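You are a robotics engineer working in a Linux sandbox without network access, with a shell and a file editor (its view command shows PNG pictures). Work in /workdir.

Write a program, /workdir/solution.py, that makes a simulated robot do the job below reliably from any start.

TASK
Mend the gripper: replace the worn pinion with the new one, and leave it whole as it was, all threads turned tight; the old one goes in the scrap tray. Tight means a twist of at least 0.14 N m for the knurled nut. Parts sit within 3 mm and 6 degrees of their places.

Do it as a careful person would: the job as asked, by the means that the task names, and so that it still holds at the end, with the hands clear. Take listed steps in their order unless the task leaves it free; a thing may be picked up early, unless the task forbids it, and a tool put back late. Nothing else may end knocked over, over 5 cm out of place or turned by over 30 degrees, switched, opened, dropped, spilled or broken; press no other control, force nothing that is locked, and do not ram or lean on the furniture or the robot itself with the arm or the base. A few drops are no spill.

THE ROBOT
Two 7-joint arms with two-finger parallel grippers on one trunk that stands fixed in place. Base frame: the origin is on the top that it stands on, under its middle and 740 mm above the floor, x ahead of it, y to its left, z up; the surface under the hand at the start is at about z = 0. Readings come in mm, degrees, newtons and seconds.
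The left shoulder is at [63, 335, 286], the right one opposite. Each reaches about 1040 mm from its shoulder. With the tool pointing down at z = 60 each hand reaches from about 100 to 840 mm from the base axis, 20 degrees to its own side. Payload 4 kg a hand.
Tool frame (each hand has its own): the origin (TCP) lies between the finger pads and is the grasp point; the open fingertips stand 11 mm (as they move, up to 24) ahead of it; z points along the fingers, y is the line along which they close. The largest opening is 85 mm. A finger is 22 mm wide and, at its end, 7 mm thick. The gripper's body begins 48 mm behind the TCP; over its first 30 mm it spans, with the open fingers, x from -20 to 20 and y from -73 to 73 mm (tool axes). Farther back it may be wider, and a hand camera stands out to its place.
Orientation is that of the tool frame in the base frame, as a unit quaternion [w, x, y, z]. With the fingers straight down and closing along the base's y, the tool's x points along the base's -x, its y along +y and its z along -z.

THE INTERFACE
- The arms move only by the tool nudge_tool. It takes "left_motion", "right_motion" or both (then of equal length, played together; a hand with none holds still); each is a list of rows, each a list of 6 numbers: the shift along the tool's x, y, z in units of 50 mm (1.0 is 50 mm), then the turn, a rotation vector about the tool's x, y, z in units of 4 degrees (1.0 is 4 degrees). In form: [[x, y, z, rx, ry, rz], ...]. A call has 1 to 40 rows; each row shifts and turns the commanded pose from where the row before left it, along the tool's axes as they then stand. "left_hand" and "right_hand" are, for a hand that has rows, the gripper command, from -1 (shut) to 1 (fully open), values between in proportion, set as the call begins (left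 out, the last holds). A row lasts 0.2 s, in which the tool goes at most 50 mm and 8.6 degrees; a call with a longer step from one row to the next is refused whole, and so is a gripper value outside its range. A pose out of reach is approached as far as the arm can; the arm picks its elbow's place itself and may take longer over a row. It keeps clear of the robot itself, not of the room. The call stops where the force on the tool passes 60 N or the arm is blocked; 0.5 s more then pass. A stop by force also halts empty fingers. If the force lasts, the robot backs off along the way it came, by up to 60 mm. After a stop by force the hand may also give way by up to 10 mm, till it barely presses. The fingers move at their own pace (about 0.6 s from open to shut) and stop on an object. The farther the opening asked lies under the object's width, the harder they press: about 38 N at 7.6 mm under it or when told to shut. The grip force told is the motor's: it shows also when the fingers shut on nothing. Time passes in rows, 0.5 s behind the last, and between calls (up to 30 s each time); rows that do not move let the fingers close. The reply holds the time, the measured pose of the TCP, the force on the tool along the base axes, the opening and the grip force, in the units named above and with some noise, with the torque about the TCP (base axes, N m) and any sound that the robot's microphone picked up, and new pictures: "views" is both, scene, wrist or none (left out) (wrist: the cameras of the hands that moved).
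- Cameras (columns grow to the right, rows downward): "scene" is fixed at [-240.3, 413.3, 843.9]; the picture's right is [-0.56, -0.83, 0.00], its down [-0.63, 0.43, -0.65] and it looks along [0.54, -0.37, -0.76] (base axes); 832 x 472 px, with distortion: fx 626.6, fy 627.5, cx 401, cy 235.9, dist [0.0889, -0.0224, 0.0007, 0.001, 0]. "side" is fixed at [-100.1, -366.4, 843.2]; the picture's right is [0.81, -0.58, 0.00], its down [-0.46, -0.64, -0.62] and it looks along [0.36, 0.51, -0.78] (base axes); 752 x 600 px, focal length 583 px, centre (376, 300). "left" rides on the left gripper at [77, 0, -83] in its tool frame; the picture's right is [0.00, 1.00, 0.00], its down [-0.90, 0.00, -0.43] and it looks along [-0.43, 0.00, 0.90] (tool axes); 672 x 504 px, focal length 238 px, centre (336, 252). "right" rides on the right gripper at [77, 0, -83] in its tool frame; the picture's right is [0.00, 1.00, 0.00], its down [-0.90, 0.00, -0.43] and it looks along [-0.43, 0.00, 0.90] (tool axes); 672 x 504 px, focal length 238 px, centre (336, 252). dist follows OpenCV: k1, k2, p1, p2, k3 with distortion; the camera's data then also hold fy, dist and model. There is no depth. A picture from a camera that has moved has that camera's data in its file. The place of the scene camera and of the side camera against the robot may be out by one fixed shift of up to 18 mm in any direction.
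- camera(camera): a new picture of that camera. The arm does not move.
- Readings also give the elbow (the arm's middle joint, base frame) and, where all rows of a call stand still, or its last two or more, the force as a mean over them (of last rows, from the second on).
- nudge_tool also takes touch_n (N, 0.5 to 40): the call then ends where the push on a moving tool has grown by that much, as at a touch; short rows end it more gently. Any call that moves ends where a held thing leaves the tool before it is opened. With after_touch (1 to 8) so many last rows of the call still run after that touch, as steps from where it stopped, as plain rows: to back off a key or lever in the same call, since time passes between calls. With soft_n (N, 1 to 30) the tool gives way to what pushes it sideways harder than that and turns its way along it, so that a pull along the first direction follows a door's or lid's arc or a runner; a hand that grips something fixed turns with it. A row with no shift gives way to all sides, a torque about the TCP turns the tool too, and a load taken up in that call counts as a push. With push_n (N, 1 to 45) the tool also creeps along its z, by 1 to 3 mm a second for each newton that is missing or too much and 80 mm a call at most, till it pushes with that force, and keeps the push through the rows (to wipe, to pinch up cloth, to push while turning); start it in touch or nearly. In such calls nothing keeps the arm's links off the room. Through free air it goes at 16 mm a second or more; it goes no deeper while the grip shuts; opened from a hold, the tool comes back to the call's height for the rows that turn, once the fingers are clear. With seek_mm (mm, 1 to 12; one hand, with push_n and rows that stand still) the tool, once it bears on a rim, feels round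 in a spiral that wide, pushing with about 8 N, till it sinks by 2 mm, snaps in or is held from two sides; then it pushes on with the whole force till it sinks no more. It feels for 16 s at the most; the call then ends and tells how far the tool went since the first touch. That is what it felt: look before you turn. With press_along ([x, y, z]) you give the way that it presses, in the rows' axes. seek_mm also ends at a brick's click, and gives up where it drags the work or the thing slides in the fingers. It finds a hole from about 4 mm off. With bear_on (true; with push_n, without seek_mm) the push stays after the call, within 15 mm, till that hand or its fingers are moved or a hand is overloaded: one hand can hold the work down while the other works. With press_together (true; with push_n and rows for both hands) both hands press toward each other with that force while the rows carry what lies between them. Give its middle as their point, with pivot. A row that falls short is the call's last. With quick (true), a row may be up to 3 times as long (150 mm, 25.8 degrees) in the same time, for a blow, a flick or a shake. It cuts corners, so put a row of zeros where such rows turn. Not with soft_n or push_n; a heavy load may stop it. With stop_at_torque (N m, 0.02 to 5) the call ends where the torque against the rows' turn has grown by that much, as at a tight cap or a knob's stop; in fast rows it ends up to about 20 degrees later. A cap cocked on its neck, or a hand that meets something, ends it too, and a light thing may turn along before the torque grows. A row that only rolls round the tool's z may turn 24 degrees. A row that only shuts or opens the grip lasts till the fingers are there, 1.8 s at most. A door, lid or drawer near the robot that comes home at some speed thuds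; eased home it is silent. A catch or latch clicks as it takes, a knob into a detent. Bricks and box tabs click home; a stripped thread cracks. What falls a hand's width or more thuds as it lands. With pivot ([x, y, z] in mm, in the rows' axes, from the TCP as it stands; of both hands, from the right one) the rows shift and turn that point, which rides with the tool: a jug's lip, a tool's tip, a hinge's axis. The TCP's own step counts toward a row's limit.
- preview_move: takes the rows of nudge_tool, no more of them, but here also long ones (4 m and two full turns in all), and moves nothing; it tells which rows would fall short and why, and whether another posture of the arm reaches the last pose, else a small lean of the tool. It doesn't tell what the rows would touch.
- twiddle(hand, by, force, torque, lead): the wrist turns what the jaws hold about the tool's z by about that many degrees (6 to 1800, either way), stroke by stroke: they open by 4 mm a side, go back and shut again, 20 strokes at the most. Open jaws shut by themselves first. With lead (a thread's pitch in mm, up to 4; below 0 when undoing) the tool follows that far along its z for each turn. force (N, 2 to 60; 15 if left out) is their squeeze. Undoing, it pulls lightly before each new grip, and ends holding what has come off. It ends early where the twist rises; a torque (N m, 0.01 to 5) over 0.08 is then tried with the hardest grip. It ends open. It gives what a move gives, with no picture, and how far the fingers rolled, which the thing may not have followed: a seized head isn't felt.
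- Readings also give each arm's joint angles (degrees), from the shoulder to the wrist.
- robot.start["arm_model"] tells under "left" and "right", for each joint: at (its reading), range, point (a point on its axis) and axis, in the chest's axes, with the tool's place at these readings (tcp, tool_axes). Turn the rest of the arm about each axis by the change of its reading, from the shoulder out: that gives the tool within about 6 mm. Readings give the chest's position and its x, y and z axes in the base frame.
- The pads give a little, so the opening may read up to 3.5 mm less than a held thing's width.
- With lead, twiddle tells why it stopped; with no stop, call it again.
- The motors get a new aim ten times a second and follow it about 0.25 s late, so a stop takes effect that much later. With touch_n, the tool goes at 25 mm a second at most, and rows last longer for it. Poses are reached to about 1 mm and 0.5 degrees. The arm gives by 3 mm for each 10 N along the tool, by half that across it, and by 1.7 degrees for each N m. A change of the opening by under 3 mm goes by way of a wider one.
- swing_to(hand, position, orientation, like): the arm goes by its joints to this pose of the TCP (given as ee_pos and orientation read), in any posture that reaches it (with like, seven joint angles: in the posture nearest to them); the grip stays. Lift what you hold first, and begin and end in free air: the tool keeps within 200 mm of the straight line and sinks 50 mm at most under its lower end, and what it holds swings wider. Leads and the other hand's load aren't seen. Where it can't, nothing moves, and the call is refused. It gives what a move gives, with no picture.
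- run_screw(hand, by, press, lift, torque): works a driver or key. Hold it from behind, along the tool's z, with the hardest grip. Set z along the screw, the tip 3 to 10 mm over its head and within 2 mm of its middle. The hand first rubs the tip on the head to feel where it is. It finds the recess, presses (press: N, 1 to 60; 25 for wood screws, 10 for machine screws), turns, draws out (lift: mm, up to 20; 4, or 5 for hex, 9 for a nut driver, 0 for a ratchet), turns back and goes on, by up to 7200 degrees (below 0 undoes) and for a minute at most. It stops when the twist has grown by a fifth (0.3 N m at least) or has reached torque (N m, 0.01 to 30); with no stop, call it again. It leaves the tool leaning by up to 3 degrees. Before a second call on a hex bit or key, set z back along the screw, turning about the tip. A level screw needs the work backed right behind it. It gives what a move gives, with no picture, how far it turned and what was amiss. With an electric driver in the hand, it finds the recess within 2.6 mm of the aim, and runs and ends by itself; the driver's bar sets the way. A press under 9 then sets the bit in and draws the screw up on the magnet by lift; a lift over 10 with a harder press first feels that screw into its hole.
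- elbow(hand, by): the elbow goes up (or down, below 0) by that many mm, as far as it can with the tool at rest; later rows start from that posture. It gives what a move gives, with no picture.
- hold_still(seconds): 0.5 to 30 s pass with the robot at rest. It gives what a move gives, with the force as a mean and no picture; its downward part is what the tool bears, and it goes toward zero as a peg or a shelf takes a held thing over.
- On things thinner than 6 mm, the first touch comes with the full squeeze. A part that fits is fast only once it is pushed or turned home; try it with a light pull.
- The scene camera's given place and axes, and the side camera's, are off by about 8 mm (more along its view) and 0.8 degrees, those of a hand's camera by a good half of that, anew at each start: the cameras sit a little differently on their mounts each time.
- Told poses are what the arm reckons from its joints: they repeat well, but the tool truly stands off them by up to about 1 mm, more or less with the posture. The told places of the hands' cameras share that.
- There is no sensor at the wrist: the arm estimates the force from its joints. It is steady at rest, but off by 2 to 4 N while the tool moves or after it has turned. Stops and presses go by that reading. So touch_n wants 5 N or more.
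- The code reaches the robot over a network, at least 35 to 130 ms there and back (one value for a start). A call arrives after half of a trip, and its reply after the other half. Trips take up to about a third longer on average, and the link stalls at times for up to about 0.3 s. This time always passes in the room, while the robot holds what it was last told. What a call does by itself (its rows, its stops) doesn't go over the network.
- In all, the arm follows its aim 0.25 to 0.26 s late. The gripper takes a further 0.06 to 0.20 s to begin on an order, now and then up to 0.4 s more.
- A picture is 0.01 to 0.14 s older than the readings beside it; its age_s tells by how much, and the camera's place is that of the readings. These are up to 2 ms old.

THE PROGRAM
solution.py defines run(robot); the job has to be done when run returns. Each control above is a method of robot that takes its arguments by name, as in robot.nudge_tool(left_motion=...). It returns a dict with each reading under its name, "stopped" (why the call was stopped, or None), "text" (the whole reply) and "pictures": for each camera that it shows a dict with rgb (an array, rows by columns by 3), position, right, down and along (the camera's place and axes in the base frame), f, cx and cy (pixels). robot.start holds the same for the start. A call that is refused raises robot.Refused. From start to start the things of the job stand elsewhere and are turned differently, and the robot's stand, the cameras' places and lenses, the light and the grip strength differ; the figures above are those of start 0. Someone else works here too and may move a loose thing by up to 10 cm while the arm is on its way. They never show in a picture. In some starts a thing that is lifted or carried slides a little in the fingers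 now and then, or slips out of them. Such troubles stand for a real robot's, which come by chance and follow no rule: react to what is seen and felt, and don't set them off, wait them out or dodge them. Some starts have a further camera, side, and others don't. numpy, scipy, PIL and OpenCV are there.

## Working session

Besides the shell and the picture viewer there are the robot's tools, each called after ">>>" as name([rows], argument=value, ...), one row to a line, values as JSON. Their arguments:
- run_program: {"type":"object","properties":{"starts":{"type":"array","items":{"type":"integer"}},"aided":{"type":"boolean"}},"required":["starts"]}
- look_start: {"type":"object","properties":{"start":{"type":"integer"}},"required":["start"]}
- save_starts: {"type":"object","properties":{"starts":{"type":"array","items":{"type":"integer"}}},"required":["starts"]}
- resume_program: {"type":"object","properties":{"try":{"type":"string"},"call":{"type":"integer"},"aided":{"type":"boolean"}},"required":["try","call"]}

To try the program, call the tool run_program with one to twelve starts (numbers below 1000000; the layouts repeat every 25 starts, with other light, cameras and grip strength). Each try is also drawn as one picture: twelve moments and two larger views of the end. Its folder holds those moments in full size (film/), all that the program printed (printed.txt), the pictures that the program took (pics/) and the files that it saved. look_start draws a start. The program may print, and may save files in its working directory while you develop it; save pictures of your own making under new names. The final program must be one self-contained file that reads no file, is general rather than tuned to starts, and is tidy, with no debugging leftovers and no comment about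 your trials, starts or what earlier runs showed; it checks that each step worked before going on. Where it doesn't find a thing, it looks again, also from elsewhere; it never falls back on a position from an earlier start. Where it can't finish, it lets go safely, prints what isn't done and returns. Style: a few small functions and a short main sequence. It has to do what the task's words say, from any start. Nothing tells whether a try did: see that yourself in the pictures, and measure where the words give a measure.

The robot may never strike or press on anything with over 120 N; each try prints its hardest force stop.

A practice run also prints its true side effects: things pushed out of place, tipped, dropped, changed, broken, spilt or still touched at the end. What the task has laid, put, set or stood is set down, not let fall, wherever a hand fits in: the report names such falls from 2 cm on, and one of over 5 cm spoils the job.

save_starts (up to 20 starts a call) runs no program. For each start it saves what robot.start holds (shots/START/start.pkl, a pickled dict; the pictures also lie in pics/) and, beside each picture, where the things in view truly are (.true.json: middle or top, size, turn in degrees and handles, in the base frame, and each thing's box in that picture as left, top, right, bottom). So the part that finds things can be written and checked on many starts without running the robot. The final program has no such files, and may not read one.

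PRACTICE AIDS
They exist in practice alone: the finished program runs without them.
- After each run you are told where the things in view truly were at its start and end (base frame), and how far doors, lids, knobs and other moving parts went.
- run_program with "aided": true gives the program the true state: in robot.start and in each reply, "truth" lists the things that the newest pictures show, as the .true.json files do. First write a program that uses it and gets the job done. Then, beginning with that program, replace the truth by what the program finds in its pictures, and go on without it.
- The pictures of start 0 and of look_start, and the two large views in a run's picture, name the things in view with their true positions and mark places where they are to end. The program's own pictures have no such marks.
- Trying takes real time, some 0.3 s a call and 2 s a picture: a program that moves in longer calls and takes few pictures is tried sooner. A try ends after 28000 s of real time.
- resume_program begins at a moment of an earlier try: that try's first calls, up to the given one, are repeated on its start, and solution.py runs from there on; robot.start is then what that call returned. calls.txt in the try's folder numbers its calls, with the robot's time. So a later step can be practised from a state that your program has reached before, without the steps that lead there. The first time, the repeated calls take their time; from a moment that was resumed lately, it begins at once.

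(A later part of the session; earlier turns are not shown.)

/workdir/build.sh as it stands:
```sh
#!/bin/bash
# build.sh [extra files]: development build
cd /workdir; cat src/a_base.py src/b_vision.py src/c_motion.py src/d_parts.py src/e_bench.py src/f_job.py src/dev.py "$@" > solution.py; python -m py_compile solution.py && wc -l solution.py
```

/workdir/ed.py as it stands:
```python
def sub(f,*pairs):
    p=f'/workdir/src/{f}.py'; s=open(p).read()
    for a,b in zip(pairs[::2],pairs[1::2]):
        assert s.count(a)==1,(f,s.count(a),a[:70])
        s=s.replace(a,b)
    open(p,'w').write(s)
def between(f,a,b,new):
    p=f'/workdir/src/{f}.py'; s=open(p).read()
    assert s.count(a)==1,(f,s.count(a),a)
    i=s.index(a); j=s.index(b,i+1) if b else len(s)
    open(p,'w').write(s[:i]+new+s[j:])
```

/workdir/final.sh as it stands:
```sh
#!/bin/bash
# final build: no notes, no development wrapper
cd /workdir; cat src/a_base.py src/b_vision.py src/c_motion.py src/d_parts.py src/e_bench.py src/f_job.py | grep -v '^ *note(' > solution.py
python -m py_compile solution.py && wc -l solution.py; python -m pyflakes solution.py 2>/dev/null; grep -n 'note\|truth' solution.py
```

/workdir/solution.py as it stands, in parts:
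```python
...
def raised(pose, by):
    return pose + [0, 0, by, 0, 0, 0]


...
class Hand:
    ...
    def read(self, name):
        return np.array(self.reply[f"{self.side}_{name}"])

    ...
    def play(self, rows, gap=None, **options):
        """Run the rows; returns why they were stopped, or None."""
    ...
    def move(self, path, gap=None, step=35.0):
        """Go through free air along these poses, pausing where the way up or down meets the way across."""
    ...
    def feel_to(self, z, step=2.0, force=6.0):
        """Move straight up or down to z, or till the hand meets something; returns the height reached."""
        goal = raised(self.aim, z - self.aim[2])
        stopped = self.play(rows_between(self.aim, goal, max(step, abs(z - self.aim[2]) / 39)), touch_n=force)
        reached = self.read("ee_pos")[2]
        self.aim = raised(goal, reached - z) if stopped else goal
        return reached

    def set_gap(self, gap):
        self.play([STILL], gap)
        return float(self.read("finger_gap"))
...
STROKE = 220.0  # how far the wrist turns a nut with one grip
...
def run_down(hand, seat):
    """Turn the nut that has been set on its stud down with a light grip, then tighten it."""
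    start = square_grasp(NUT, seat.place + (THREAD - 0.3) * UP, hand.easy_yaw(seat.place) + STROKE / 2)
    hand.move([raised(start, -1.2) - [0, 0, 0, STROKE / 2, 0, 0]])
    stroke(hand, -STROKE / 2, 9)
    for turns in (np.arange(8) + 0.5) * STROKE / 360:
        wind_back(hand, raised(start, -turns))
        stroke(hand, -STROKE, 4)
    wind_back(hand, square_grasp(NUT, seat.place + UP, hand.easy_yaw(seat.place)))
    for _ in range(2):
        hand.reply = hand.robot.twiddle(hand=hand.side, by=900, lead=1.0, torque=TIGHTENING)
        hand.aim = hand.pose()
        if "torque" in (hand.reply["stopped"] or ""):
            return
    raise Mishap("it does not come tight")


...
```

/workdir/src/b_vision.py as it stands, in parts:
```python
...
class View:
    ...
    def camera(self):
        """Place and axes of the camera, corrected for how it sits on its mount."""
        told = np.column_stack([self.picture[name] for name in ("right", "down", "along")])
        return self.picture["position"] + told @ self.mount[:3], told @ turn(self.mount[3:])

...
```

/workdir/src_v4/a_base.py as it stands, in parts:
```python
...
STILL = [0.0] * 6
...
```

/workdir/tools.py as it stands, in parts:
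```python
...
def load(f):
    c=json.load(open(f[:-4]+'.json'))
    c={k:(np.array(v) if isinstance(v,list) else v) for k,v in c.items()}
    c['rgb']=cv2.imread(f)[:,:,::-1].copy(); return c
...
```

View /workdir/runs/035_start1004/film.png

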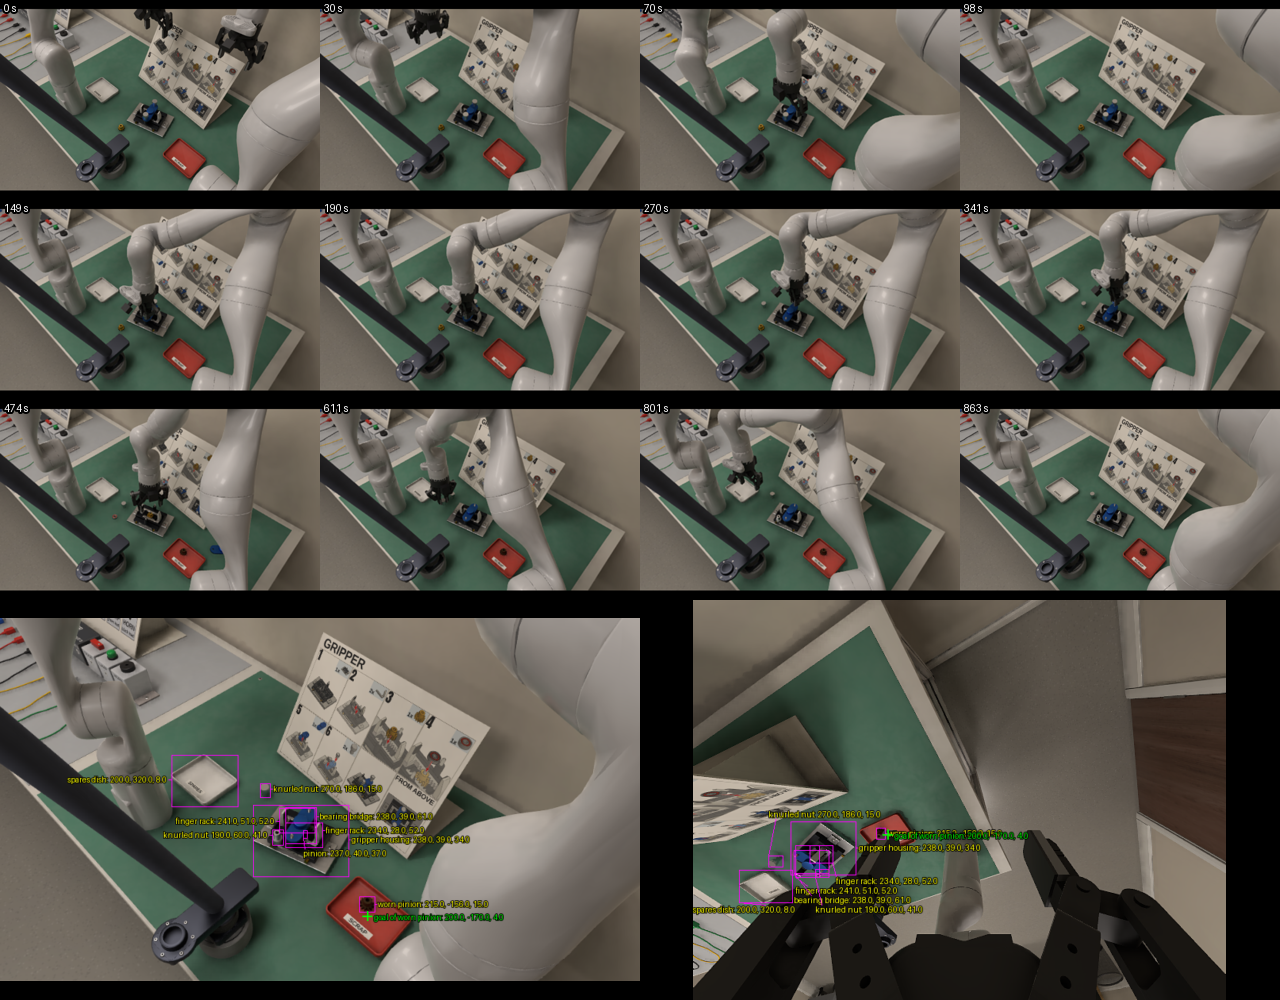

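```bash
cd /workdir; python - <<'E'
import cv2,numpy as np
ims=[]
for n in (370,375,379,406,410,423):
    im=cv2.imread(f'runs/035_start1004/pics/{n}_right.png')[130:330,220:460] if n!=423 else cv2.imread(f'runs/035_start1004/pics/{n}_right.png')[80:280,220:460]
    im=cv2.resize(np.uint8(np.clip(im*1.4,0,255)),None,fx=2,fy=2,interpolation=cv2.INTER_CUBIC); cv2.putText(im,str(n),(4,16),0,.6,(0,255,255),1); ims.append(im)
cv2.imwrite('m.png',np.vstack([np.hstack(ims[i:i+3]) for i in range(0,6,3)]))
E
cat src/dev.py; ls x_*.py r_*.py 2>/dev/null
```

```text
# ======== development wrapper (not part of the final program) ========
import pickle as _pickle, time as _time, traceback as _tb
_trace = open('trace.txt', 'w')
_log = []
def note(*a):
    _trace.write('   # ' + ' '.join(str(np.round(x, 2).tolist()) if isinstance(x, (np.ndarray, float, np.floating)) else str(x) for x in a) + '\n'); _trace.flush()
class _Spy:
    def __init__(self, robot):
        self._r = robot; self.start = robot.start; self.Refused = robot.Refused; self._n = 0; self._t0 = _time.time(); self._late = False; self._seen = {}; self.last = robot.start; self.truth = []
    def __getattr__(self, name):
        f = getattr(self._r, name)
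        def call(**k):
            self._n += 1
            if _time.time() - self._t0 > 2700 and not self._late:
                self._late = True; raise KeyError('WATCHDOG')
            side = k.get('hand') or k.get('camera') or ('left' if 'left_motion' in k else 'right')
            try:
                r = f(**k)
            except self.Refused as e:
                _trace.write(f'{self._n} {name} REFUSED {e}\n'); raise
            opts = {a: (round(b, 2) if isinstance(b, float) else b) for a, b in k.items() if not a.endswith('motion') and a not in ('hand', 'camera', 'orientation', 'like')}
            s = f"{self._n} {name[:5]} {side[0]}{len(k.get(side + '_motion', []))} {opts or ''} "
            if name == 'preview_move':
                s += r['text'][:150].replace('\n', ' ')
            elif f'{side}_ee_pos' in r:
                self.last = r
                ax = Rotation.from_quat(np.roll(r[f'{side}_orientation'], -1)).as_matrix()
                e = Rotation.from_matrix(ax * [-1, 1, -1]).as_euler('ZYX', degrees=True)
                s += f"t{r['clock']} {r[side + '_ee_pos']} {np.round(e, 1).tolist()} F{r[side + '_force']} Mz{r[side + '_moment'][2]} g{r[side + '_finger_gap']}/{r[side + '_finger_force']} J{np.round(r[side + '_joint angles']).astype(int).tolist()}"
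                if r.get('stopped'): s += ' STOP ' + r['stopped'][:110]
                s += ' '.join(' !' + l[:160] for l in r['text'].split('\n') if l and not l.startswith(('left', 'right', 'chest', 'clock', 'stopped', 'pic')))
                for t in r.get('truth', []):
                    if 'centre' in t and t['name'] in ('pinion', 'worn pinion', 'ball bearing', 'bearing bridge', 'knurled nut') and r[side + '_finger_force'] > 4:
                        rel = ax.T @ (np.array(t['centre']) - r[side + '_ee_pos'])
                        if np.linalg.norm(rel - [0, 0, 22]) < 12: s += f" <{t['name']} rel{np.round(rel, 1).tolist()} tilt{t['tilt']}>"
            if r.get('truth'): self.truth = r['truth']
            _log.append((self._n, name, k, {a: b for a, b in r.items() if a != 'pictures'}, {c: {a: b for a, b in p.items() if a != 'rgb'} for c, p in r.get('pictures', {}).items()}))
            _trace.write(s.replace(', ', ',') + '\n'); _trace.flush()
            return r
        return call
_run = run
def run(robot):
    t0 = _time.time(); spy = _Spy(robot)
    try:
        (experiment if 'experiment' in globals() else _run)(spy)
    except Exception:
        print(_tb.format_exc()[-900:])
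    import resource; print('real', round(_time.time() - t0), 'sim', spy.last['clock'], 'calls', spy._n, 'MB', resource.getrusage(resource.RUSAGE_SELF).ru_maxrss // 1024)
    _pickle.dump(_log, open('log.pkl', 'wb'))
_NAMES = {'first nut': 'knurled nut', 'second nut': 'knurled nut', 'nut': 'knurled nut', 'bridge': 'bearing bridge', 'bearing': 'ball bearing', 'worn pinion': 'worn pinion', 'new pinion': 'pinion'}
def truth_of(bench, piece, fit):
    ts = [t for t in bench.robot.truth if t['name'] == _NAMES[piece.name] and 'centre' in t]
    if not ts: return ''
    t = min(ts, key=lambda t: apart(t['centre'], fit.place))
    return f"TRUE {t['centre']} yaw {t['yaw']} tilt {t['tilt']}"
def restore(robot, run, fitted=()):
    """Rebuild the bench's state for a resumed try."""
    import json, re
    robot.start = dict(robot.start)
    robot.start.setdefault('arm_model', {s: {'point': [[60, y * 330, -128.3], [63, y * 334.5, 0]]} for s, y in (('left', 1), ('right', -1))})
    bench = Bench(robot)
    line = [l for l in open(f'/workdir/runs/{run}/trace.txt') if '# calibration' in l][0]
    c = np.array(json.loads(line[line.index('['):line.index(']') + 1]))
    bench.hand.mount[:] = c[:6]
    bench.housing = Fit(at_height(c[6:8], 0), turn(UP * c[8]))
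    bench.hand.move([raised(bench.hand.aim, max(0, 325 - bench.hand.aim[2]))])
    things = {}
    for l in LOOKOUTS[:3]:
        bench.look_out(*l)
        for t in robot.truth:
            if 'centre' in t: things[t['name'], tuple(np.round(np.array(t['centre'][:2]) / 8))] = t
    kinds = {'nut': NUT, 'bridge': BRIDGE, 'bearing': BEARING, 'worn pinion': WORN_PINION, 'new pinion': NEW_PINION}
    for name, kind in kinds.items():
        for (n, _), t in things.items():
            if n == _NAMES[name]:
                fit = Fit(np.array(t['centre']) + UP * kind.height / 2, turn(UP * (t['yaw'] + 90)))
                bench.pieces.append(Piece(name, kind, (-1, 1)[len(bench.pieces) % 2] * (kind is NUT), fit, t['centre'][2] > 30))
    return bench
def true_place(bench, piece, near):
    ts = [t for t in bench.robot.truth if t['name'] == _NAMES[piece.name] and 'centre' in t]
    return min(ts, key=lambda t: apart(t['centre'], near)) if ts else None
x_drop.py
x_inject.py
x_probe.py
x_survey.py
x_torque.py
```

View /workdir/m.png

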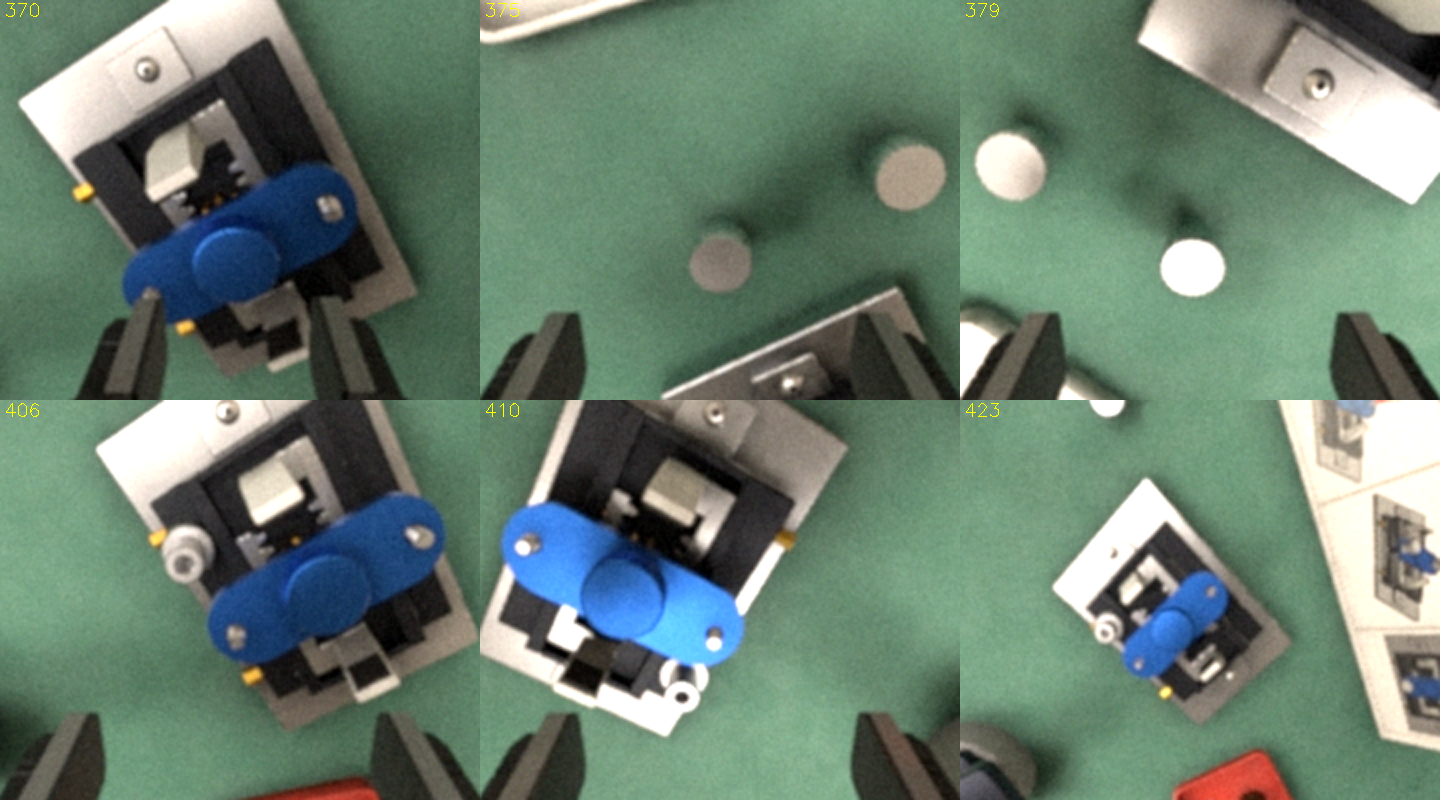

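```bash
cd /workdir; cat > x_peek.py <<'E'
def experiment(robot):
    s=robot.start
    print({k:s[k] for k in s if k.startswith('right_') and 'elbow' not in k and 'joint' not in k}, s.get('stopped'))
    for cam in ('right','scene'):
        r=robot.camera(camera=cam)
        print(cam,[(t['name'],t['centre'],t['yaw'],t['tilt']) for t in r['truth'] if 'centre' in t and t['name'] in ('knurled nut','bearing bridge','gripper housing')])
E
./build.sh x_peek.py
```

```text
1564 solution.py
```

>>> resume_program(try="035_start1004", call=348, aided=true)

```text
start 1004: the program ran to its end; ended at 618 s after 2 calls; force stops 0; side effects: gr nut0 is still touched; picture: runs/036_start1004/film.png
truly, at the start (base frame, mm): gripper housing middle [238.0, 39.0, 34.0], turned -74.0 degrees; finger rack middle [234.0, 28.0, 52.0], turned -74.0 degrees; finger rack middle [241.0, 51.0, 52.0], turned 106.0 degrees; pinion middle [124.0, 96.0, 11.0], turned 11.0 degrees; bearing bridge middle [238.0, 39.0, 61.0], turned -74.0 degrees; knurled nut middle [202.0, 29.0, 73.0], turned -74.0 degrees; knurled nut middle [273.0, 49.0, 73.0], turned -74.0 degrees; worn pinion middle [238.0, 39.0, 37.0], turned -74.0 degrees; scrap tray top [200.0, -170.0, 4.0], turned 90.0 degrees; leaflet middle [464.0, 51.0, 133.0], turned -94.0 degrees; spares dish middle [200.0, 320.0, 8.0], turned -90.0 degrees; scrap tray middle [200.0, -170.0, 8.0], turned -90.0 degrees
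truly, at the end (base frame, mm): gripper housing middle [238.0, 39.0, 34.0], turned -74.0 degrees; finger rack middle [234.0, 28.0, 52.0], turned -74.0 degrees; finger rack middle [241.0, 51.0, 52.0], turned 106.0 degrees; pinion middle [238.0, 40.0, 37.0], turned -14.0 degrees; bearing bridge middle [238.0, 39.0, 61.0], turned -74.0 degrees; knurled nut middle [202.0, 30.0, 81.0], turned -146.0 degrees; knurled nut middle [270.0, 186.0, 15.0], turned -121.0 degrees; worn pinion middle [215.0, -156.0, 15.0], turned -98.0 degrees; scrap tray top [200.0, -170.0, 4.0], turned 90.0 degrees; scrap tray middle [200.0, -170.0, 8.0], turned -90.0 degrees; leaflet middle [464.0, 51.0, 133.0], turned -94.0 degrees; spares dish middle [200.0, 320.0, 8.0], turned -90.0 degrees
{'right_ee_pos': [202.5, 29.6, 101.3], 'right_orientation': [-0.001, 0.825, 0.565, -0.001], 'right_force': [1.2, -1.6, -4.8], 'right_moment': [0.17, 0.07, 0.06], 'right_finger_gap': 21.6, 'right_finger_force': 34.1} stopped in row 7 (right hand): the force on the tool changed by as much as was asked; the commanded pose now lies on the row's line, as far along as the tool got
right [('gripper housing', [238.0, 39.0, 34.0], -74.0, 0), ('bearing bridge', [238.0, 39.0, 61.0], -74.0, 0), ('knurled nut', [202.0, 30.0, 80.0], -146.0, 0), ('knurled nut', [270.0, 186.0, 15.0], -121.0, 0)]
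scene [('gripper housing', [238.0, 39.0, 34.0], -74.0, 0), ('bearing bridge', [238.0, 39.0, 61.0], -74.0, 0), ('knurled nut', [202.0, 30.0, 81.0], -146.0, 0), ('knurled nut', [270.0, 186.0, 15.0], -121.0, 0)]
real 3 sim 617.6 calls 2 MB 98
```

>>> resume_program(try="035_start1004", call=351, aided=true)

```text
start 1004: the program ran to its end; ended at 622 s after 2 calls; force stops 0; side effects: gr nut0 is still touched; picture: runs/037_start1004/film.png
truly, at the start (base frame, mm): gripper housing middle [238.0, 39.0, 34.0], turned -74.0 degrees; finger rack middle [234.0, 28.0, 52.0], turned -74.0 degrees; finger rack middle [241.0, 51.0, 52.0], turned 106.0 degrees; pinion middle [124.0, 96.0, 11.0], turned 11.0 degrees; bearing bridge middle [238.0, 39.0, 61.0], turned -74.0 degrees; knurled nut middle [202.0, 29.0, 73.0], turned -74.0 degrees; knurled nut middle [273.0, 49.0, 73.0], turned -74.0 degrees; worn pinion middle [238.0, 39.0, 37.0], turned -74.0 degrees; scrap tray top [200.0, -170.0, 4.0], turned 90.0 degrees; leaflet middle [464.0, 51.0, 133.0], turned -94.0 degrees; spares dish middle [200.0, 320.0, 8.0], turned -90.0 degrees; scrap tray middle [200.0, -170.0, 8.0], turned -90.0 degrees
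truly, at the end (base frame, mm): gripper housing middle [238.0, 39.0, 34.0], turned -74.0 degrees; finger rack middle [234.0, 28.0, 52.0], turned -74.0 degrees; finger rack middle [241.0, 51.0, 52.0], turned 106.0 degrees; pinion middle [237.0, 40.0, 37.0], turned -14.0 degrees; bearing bridge middle [238.0, 39.0, 61.0], turned -74.0 degrees; knurled nut middle [201.0, 31.0, 82.0], turned 104.0 degrees; knurled nut middle [270.0, 186.0, 15.0], turned -121.0 degrees; worn pinion middle [215.0, -156.0, 15.0], turned -98.0 degrees; scrap tray top [200.0, -170.0, 4.0], turned 90.0 degrees; scrap tray middle [200.0, -170.0, 8.0], turned -90.0 degrees; leaflet middle [464.0, 51.0, 133.0], turned -94.0 degrees; spares dish middle [200.0, 320.0, 8.0], turned -90.0 degrees
{'right_ee_pos': [202.0, 31.0, 104.4], 'right_orientation': [-0.003, 0.936, -0.351, -0.002], 'right_force': [0.0, 0.4, 3.0], 'right_moment': [0.31, -0.01, 0.03], 'right_finger_gap': 21.6, 'right_finger_force': 34.1} None
right [('gripper housing', [238.0, 39.0, 34.0], -74.0, 0), ('bearing bridge', [238.0, 39.0, 61.0], -74.0, 0), ('knurled nut', [201.0, 31.0, 82.0], 104.0, 0), ('knurled nut', [270.0, 186.0, 15.0], -121.0, 0)]
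scene [('gripper housing', [238.0, 39.0, 34.0], -74.0, 0), ('bearing bridge', [238.0, 39.0, 61.0], -74.0, 0), ('knurled nut', [201.0, 31.0, 82.0], 104.0, 0), ('knurled nut', [270.0, 186.0, 15.0], -121.0, 0)]
real 4 sim 621.6 calls 2 MB 98
```

```bash
cd /workdir; for r in 134 135 136; do n=$(grep -n '# slide_on first nut' runs/030_start$r/trace.txt | head -1 | cut -d: -f1); sed -n "$((n-3)),$((n+7))p" runs/030_start$r/trace.txt | sed 's/ J\[[^]]*\]//; s/STOP stopped in/STOP/; s/(right hand).*//' | cut -c1-170; echo; done; grep -h '# slide_on .* nut' runs/0{22,30}_*/trace.txt | awk '{printf "%s ", $NF}'
```

```text
486 nudge r16  t864.9 [129.6,52.0,110.7] [-100.3,-0.0,-0.2] F[0.4,0.4,1.2] Mz-0.06 g21.6/30.9 <knurled nut rel[-0.9,0.6,22.7] tilt0>
487 nudge r2  t866.0 [130.1,52.8,111.9] [-100.3,-0.3,0.4] F[0.5,0.6,0.9] Mz-0.07 g21.6/30.1 <knurled nut rel[-0.7,-0.1,22.9] tilt0>
488 nudge r7 {'touch_n': 6.0} t868.0 [129.7,53.1,101.7] [-100.3,-0.2,0.3] F[-0.4,0.3,0.2] Mz0.02 g21.6/30.5 STOP row 7 
   # slide_on first nut [129.83, 52.63, 101.3, -100.33, 0.0, 0.0] 0.4
489 nudge r2  t869.0 [129.7,53.1,101.7] [-100.3,-0.2,0.3] F[-0.2,-0.3,2.7] Mz0.03 g21.6/30.9 <knurled nut rel[-0.9,0.4,22.7] tilt0>
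490 nudge r1 {'right_hand': -0.7} t869.9 [129.7,53.1,101.7] [-100.3,-0.2,0.3] F[0.0,-0.4,2.8] Mz0.02 g21.6/30.7 <knurled nut rel[-0.9,0.4,22.7] tilt0>
491 nudge r6  t872.1 [129.8,52.6,101.4] [149.5,0.4,0.0] F[-1.5,-2.0,1.4] Mz0.04 g21.6/30.9 <knurled nut rel[0.3,0.4,22.4] tilt0>
492 nudge r1 {'right_hand': -0.3} t873.1 [129.9,52.7,100.3] [149.5,0.4,0.0] F[-0.6,0.5,-0.8] Mz0.07 g30.1/0.0
493 nudge r12  t876.9 [130.1,53.2,101.0] [9.8,-0.2,-0.1] F[2.2,1.7,3.8] Mz0.21 g30.1/0.1
494 nudge r1 {'right_hand': -0.58} t877.9 [130.3,52.8,101.2] [9.6,-0.2,-0.1] F[2.6,1.5,4.0] Mz0.2 g22.0/11.2 <knurled nut rel[0.5,-0.7,22.2] tilt0>
495 nudge r11  t881.5 [129.3,53.0,100.8] [149.6,0.2,0.2] F[-1.7,-3.2,-0.2] Mz-0.1 g22.0/11.3 <knurled nut rel[1.0,0.4,22.8] tilt0>

357 nudge r11  t617.4 [177.2,84.2,111.5] [-105.6,-0.1,-0.4] F[1.3,-1.8,-0.3] Mz-0.1 g21.6/38.4 <knurled nut rel[-0.2,0.0,22.5] tilt0>
358 nudge r2  t618.5 [177.6,85.9,112.4] [-105.5,0.3,-0.0] F[2.1,-0.6,-0.2] Mz-0.04 g21.6/38.3 <knurled nut rel[-0.2,-0.6,22.4] tilt0>
359 nudge r7 {'touch_n': 6.0} t620.8 [176.8,85.4,102.0] [-105.5,0.2,-0.1] F[0.7,-0.1,-0.3] Mz0.06 g21.6/38.5 STOP row 7 
   # slide_on first nut [176.8, 85.08, 101.7, -105.72, 0.0, 0.0] 0.3
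360 nudge r2  t621.9 [176.8,85.4,102.0] [-105.7,0.1,-0.1] F[-0.5,-1.6,2.8] Mz0.11 g21.6/38.1 <knurled nut rel[-0.6,-0.6,23.0] tilt0>
361 nudge r1 {'right_hand': -0.7} t622.7 [176.8,85.4,102.0] [-105.7,0.1,-0.1] F[-0.4,-2.0,2.8] Mz0.12 g21.6/37.4 <knurled nut rel[-0.6,-0.6,23.0] tilt0>
362 nudge r6  t625.0 [177.0,84.2,101.3] [144.5,-0.1,-0.1] F[-0.4,-5.2,4.2] Mz0.06 g21.6/38.1 <knurled nut rel[-1.2,-0.0,22.3] tilt0>
363 nudge r1 {'right_hand': -0.3} t626.5 [177.0,84.3,101.3] [144.5,-0.2,-0.2] F[-0.3,-1.4,-0.2] Mz0.03 g30.0/0.0
364 nudge r12  t630.4 [177.1,85.6,101.3] [4.4,-0.0,0.2] F[0.4,2.4,-2.1] Mz0.0 g30.0/0.1
365 nudge r1 {'right_hand': -0.58} t631.4 [177.3,85.1,101.7] [4.4,-0.1,-0.0] F[0.4,-0.1,-0.3] Mz-0.04 g22.0/14.9 <knurled nut rel[1.3,0.0,22.7] tilt0>
366 nudge r11  t635.1 [176.1,84.8,100.6] [144.1,0.0,0.0] F[-2.6,-3.1,-0.4] Mz0.03 g22.0/14.7 <knurled nut rel[-0.2,-0.1,22.6] tilt0>

377 nudge r13  t642.0 [159.2,-10.3,112.5] [-107.6,-0.2,-0.1] F[-0.7,-0.3,-1.2] Mz0.03 g22.0/38.2 <knurled nut rel[0.3,-0.2,23.5] tilt0>
378 nudge r2  t643.0 [160.0,-11.3,112.6] [-107.6,0.3,0.2] F[-0.7,-0.1,-0.9] Mz-0.05 g22.0/38.1 <knurled nut rel[0.2,-0.2,23.6] tilt0>
379 nudge r7 {'touch_n': 6.0} t645.0 [160.1,-10.8,102.5] [-107.6,0.1,0.1] F[0.7,0.8,0.8] Mz0.06 g22.0/37.9 STOP row 7 
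   # slide_on first nut [160.2, -10.84, 102.1, -107.44, 0.0, 0.0] 0.4
380 nudge r2  t646.0 [160.1,-10.8,102.5] [-107.6,0.1,0.1] F[0.4,-0.5,5.8] Mz0.01 g22.0/38.6 <knurled nut rel[-0.3,-0.1,23.5] tilt0>
381 nudge r1 {'right_hand': -0.7} t646.8 [160.1,-10.8,102.5] [-107.6,0.2,0.1] F[0.5,-0.4,5.7] Mz0.02 g22.0/38.0 <knurled nut rel[-0.3,-0.1,23.5] tilt0>
382 nudge r6  t649.1 [160.0,-10.5,102.2] [142.7,-0.1,-0.1] F[0.5,-1.8,4.3] Mz0.11 g22.0/37.7 <knurled nut rel[0.4,0.4,23.2] tilt0>
383 nudge r1 {'right_hand': -0.3} t650.1 [159.8,-10.7,101.0] [142.3,-0.0,-0.1] F[0.5,-0.8,0.4] Mz0.03 g30.0/0.1
384 nudge r12  t653.8 [160.3,-10.2,101.3] [2.6,-0.2,-0.0] F[0.7,-2.0,-2.3] Mz-0.05 g30.0/0.1
385 nudge r1 {'right_hand': -0.58} t654.8 [160.8,-10.7,101.5] [2.6,-0.2,-0.0] F[0.7,-2.2,-1.9] Mz-0.12 g21.6/15.3 <knurled nut rel[0.9,-0.3,22.5] tilt0>
386 nudge r11  t658.3 [160.0,-10.6,100.7] [142.2,0.1,-0.1] F[-0.8,-0.4,0.7] Mz-0.06 g21.6/14.2 <knurled nut rel[0.2,0.4,22.7] tilt0>

0.4 0.4 0.3 0.0 0.4 0.2 -0.1 -0.3 -3.0 0.3 0.6 0.3 0.3 0.4 0.2 0.2 0.2 0.4 0.2 0.4 0.5 0.4 0.4 -0.0 grep: runs/022_*/trace.txt: No such file or directory
```

```bash
cd /workdir; cat > t_give.py <<'E'
import pickle,glob,numpy as np
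d=[]
for f in sorted(glob.glob('runs/0[23]*/log.pkl')):
    try: log=pickle.load(open(f,'rb'))
    except Exception: continue
    for (n,name,k,r,p),(n2,name2,k2,r2,p2) in zip(log,log[1:]):
        if name=='nudge_tool' and 'touch_n' in k and r.get('stopped') and name2=='nudge_tool':
            side='left' if 'left_motion' in k else 'right'
            rows=np.array(k2.get(side+'_motion',[[9]*6]))
            if 'touch_n' in k2 or 'push_n' in k2 or len(rows)>2: continue
            exp=-rows[:,2].sum()*50
            dz=r2[side+'_ee_pos'][2]-r[side+'_ee_pos'][2]
            d.append((round(dz-max(exp,0),1),f[5:-8],n,r[side+'_force'][2],r['stopped'][:14]))
print(len(d)); print(np.percentile([x[0] for x in d],[0,1,5,50,95,99,100]))
for x in sorted(d)[-12:]: print(x)
E
python t_give.py; n=$(grep -l 'slide_on .* nut.* -3.0$' runs/030_*/trace.txt); echo $n; l=$(grep -n 'slide_on .* nut.* -3.0$' $n | cut -d: -f1); sed -n "$((l-9)),$((l+7))p" $n | sed 's/ J\[[^]]*\]//; s/STOP stopped in/STOP/; s/(right hand).*//' | cut -c1-170;  for r in 022 023 024 025 026 027 030 031 035; do cat runs/${r}_*/printed.txt 2>/dev/null | grep -E 'slipped|no longer' ; done | sed 's/:.*//' | sort | uniq -c
```

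```text
801
[-2.3 -0.3 -0.1  0.   0.   0.5  1.3]
(np.float64(0.2), '030_start137', 208, -0.8, 'stopped in row')
(np.float64(0.3), '020_start21', 683, 1.4, 'stopped in row')
(np.float64(0.4), '024_start110', 214, -1.2, 'stopped in row')
(np.float64(0.5), '028_start13', 385, 1.9, 'stopped in row')
(np.float64(0.8), '028_start15', 344, -1.3, 'stopped in row')
(np.float64(1.1), '025_start127', 202, -1.1, 'stopped in row')
(np.float64(1.1), '028_start15', 313, 2.5, 'stopped in row')
(np.float64(1.1), '029_start23', 239, -0.8, 'stopped in row')
(np.float64(1.2), '021_start14', 376, 0.2, 'stopped in row')
(np.float64(1.2), '027_start14', 207, -1.4, 'stopped in row')
(np.float64(1.2), '028_start21', 253, -0.5, 'stopped in row')
(1.3, '028_start13', 439, -0.9, 'stopped in row')
runs/030_start138/trace.txt
372 nudge r20 {'right_hand': -0.23} t623.6 [187.7,-54.6,64.2] [-135.1,0.1,-0.1] F[-0.7,-0.5,-0.9] Mz0.1 g33.1/0.0
373 nudge r7 {'touch_n': 8} t625.6 [187.6,-54.5,37.8] [-135.1,0.0,-0.1] F[2.4,-0.4,2.7] Mz-0.01 g33.1/0.1
374 nudge r1 {'right_hand': -0.7} t627.3 [187.8,-54.5,38.8] [-135.1,0.1,-0.1] F[2.3,0.8,2.0] Mz-0.09 g21.6/43.0 <knurled nut rel[-1.0,-0.2,22.8] tilt1>
375 nudge r5 {'touch_n': 15} t629.1 [188.3,-54.7,58.2] [-135.1,0.1,-0.1] F[-2.0,-0.6,-1.3] Mz0.04 g21.6/42.9 <knurled nut rel[-0.5,0.0,23.2] tilt1>
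376 previ r1  every row is in reach
377 previ r8  every row is in reach
378 nudge r11  t632.5 [166.1,85.7,113.2] [-104.3,0.2,-0.3] F[-2.0,-0.6,1.6] Mz-0.01 g21.6/43.2 <knurled nut rel[-0.8,0.2,22.2] tilt1>
379 nudge r2  t633.5 [166.0,85.7,113.1] [-104.4,-0.1,0.1] F[-1.5,-0.3,-0.3] Mz0.0 g21.6/43.0 <knurled nut rel[-0.6,0.1,23.1] tilt0>
380 nudge r7 {'touch_n': 6.0} t635.5 [165.9,86.3,101.8] [-104.4,-0.1,0.1] F[-0.7,-2.4,3.7] Mz-0.01 g21.1/42.7 <knurled nut rel[-0.2,0.1,22.8] tilt0>
   # slide_on first nut [165.96, 86.1, 102.5, -104.29, 0.0, 0.0] -3.0
381 nudge r2  t636.5 [165.9,86.3,101.8] [-104.4,-0.1,0.1] F[-0.1,-1.9,2.1] Mz0.07 g21.1/43.1 <knurled nut rel[-0.2,0.1,22.8] tilt0>
382 nudge r1 {'right_hand': -0.7} t637.3 [165.9,86.3,101.8] [-104.4,-0.1,0.1] F[-0.1,-2.0,2.0] Mz0.07 g21.1/42.9 <knurled nut rel[-0.2,0.1,22.8] tilt0>
383 nudge r6  t639.5 [166.1,86.1,101.6] [146.0,0.1,-0.1] F[0.4,-2.4,3.2] Mz-0.1 g21.1/42.9 <knurled nut rel[-0.1,0.2,22.6] tilt0>
384 nudge r1 {'right_hand': -0.3} t640.5 [166.1,85.8,100.5] [146.0,0.1,-0.1] F[0.4,-1.5,-0.2] Mz0.08 g29.5/0.0
385 nudge r12  t644.3 [166.1,86.3,101.5] [5.8,-0.1,-0.0] F[-4.8,0.1,-2.7] Mz0.1 g29.5/0.1
386 nudge r1 {'right_hand': -0.58} t645.3 [166.1,86.3,101.6] [5.8,-0.1,-0.0] F[-4.8,0.3,-3.4] Mz-0.01 g22.1/17.0 <knurled nut rel[0.2,-0.3,22.6] tilt0>
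387 nudge r11  t648.9 [165.3,86.5,101.3] [145.9,-0.1,-0.1] F[-0.9,0.9,0.2] Mz-0.07 g22.1/16.6 <knurled nut rel[0.9,0.1,23.3] tilt0>
      5 The bearing
      6 The bridge
      7 The new pinion
      1 The second nut
      2 The worn pinion
```

```bash
cd /workdir; cat > x_peek.py <<'E'
def experiment(robot):
    def show(r): print(r['clock'],r['right_ee_pos'],r['right_force'],r['right_moment'],r.get('stopped'),[(t['centre'],t['tilt']) for t in r.get('truth',[]) if t['name']=='knurled nut'][:1])
    show(robot.start); print(robot.start['text'][-300:])
    for _ in range(2): show(robot.nudge_tool(right_motion=[STILL]))
    show(robot.nudge_tool(right_motion=[[0,0,0.04,0,0,0]]*4,touch_n=6))
    for _ in range(2): show(robot.nudge_tool(right_motion=[STILL]))
E
./build.sh x_peek.py
```

```text
1564 solution.py
```

>>> resume_program(try="035_start1004", call=348, aided=true)

```text
start 1004: the program ran to its end; ended at 622 s after 5 calls; force stops 0; side effects: gr nut0 is still touched; picture: runs/038_start1004/film.png
truly, at the start (base frame, mm): gripper housing middle [238.0, 39.0, 34.0], turned -74.0 degrees; finger rack middle [234.0, 28.0, 52.0], turned -74.0 degrees; finger rack middle [241.0, 51.0, 52.0], turned 106.0 degrees; pinion middle [124.0, 96.0, 11.0], turned 11.0 degrees; bearing bridge middle [238.0, 39.0, 61.0], turned -74.0 degrees; knurled nut middle [202.0, 29.0, 73.0], turned -74.0 degrees; knurled nut middle [273.0, 49.0, 73.0], turned -74.0 degrees; worn pinion middle [238.0, 39.0, 37.0], turned -74.0 degrees; scrap tray top [200.0, -170.0, 4.0], turned 90.0 degrees; leaflet middle [464.0, 51.0, 133.0], turned -94.0 degrees; spares dish middle [200.0, 320.0, 8.0], turned -90.0 degrees; scrap tray middle [200.0, -170.0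, 8.0], turned -90.0 degrees
truly, at the end (base frame, mm): gripper housing middle [238.0, 39.0, 34.0], turned -74.0 degrees; finger rack middle [234.0, 28.0, 52.0], turned -74.0 degrees; finger rack middle [241.0, 51.0, 52.0], turned 106.0 degrees; pinion middle [238.0, 40.0, 37.0], turned -14.0 degrees; bearing bridge middle [238.0, 39.0, 61.0], turned -74.0 degrees; knurled nut middle [202.0, 30.0, 79.0], turned -146.0 degrees; knurled nut middle [270.0, 186.0, 15.0], turned -121.0 degrees; worn pinion middle [215.0, -156.0, 15.0], turned -98.0 degrees; scrap tray top [200.0, -170.0, 4.0], turned 90.0 degrees; scrap tray middle [200.0, -170.0, 8.0], turned -90.0 degrees; leaflet middle [464.0, 51.0, 133.0], turned -94.0 degrees; spares dish middle [200.0, 320.0, 8.0], turned -90.0 degrees
617.6 [202.5, 29.6, 101.3] [1.2, -1.6, -4.8] [0.17, 0.07, 0.06] stopped in row 7 (right hand): the force on the tool changed by as much as was asked; the commanded pose now lies on the row's line, as far along as the tool got [([202.0, 29.0, 79.0], 0)]
 about the tool's z of: [220.0, -240.0]
chest position: [-0.1, 0.0, 285.8]
chest axes: [[1.0, 0.0, 0.0], [0.0, 1.0, 0.0], [0.0, 0.0, 1.0]]
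stopped in row 7 (right hand): the force on the tool changed by as much as was asked; the commanded pose now lies on the row's line, as far along as the tool got
618.4 [202.1, 30.6, 103.8] [0.6, -1.0, 1.5] [0.18, 0.0, -0.03] None [([202.0, 30.0, 82.0], 0)]
619.1 [202.2, 30.5, 103.6] [0.7, -1.0, 1.5] [0.2, 0.04, -0.06] None [([202.0, 30.0, 81.0], 0)]
620.4 [202.3, 30.4, 101.4] [-1.0, 0.4, 1.4] [-0.18, -0.04, 0.09] stopped in row 4 (right hand): the force on the tool changed by as much as was asked; the commanded pose now lies on the row's line, as far along as the tool got [([202.0, 30.0, 79.0], 1)]
621.2 [202.4, 30.4, 101.4] [-1.0, 0.6, 1.1] [-0.19, -0.03, 0.08] None [([202.0, 30.0, 79.0], 1)]
622.0 [202.4, 30.4, 101.4] [-1.0, 0.6, 1.1] [-0.18, -0.03, 0.07] None [([202.0, 30.0, 79.0], 1)]
real 10 sim 622.0 calls 5 MB 93
```

```bash
cd /workdir; cat > e32.py <<'E'
from ed import *
sub('c_motion','''        reached = self.read("ee_pos")[2]
        self.aim = raised(goal, reached - z) if stopped else goal
        return reached
''','''        reached = self.read("ee_pos")[2]
        if stopped:
            self.play([STILL])  # the hand may still be giving way
        self.aim = raised(goal, self.read("ee_pos")[2] - z) if stopped else goal
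        return reached
''')
sub('f_job','''    hand.move([raised(start, -1.2) - [0, 0, 0, STROKE / 2, 0, 0]])
''','''    press = 1.2 + max(start[2] - hand.read("ee_pos")[2], 0)  # so that the thread catches
    hand.move([raised(start, -press) - [0, 0, 0, STROKE / 2, 0, 0]])
''')
E
python e32.py; ./final.sh; awk 'length>120' solution.py | wc -l; cp solution.py solution_039.py
```

```text
1464 solution.py
0
```

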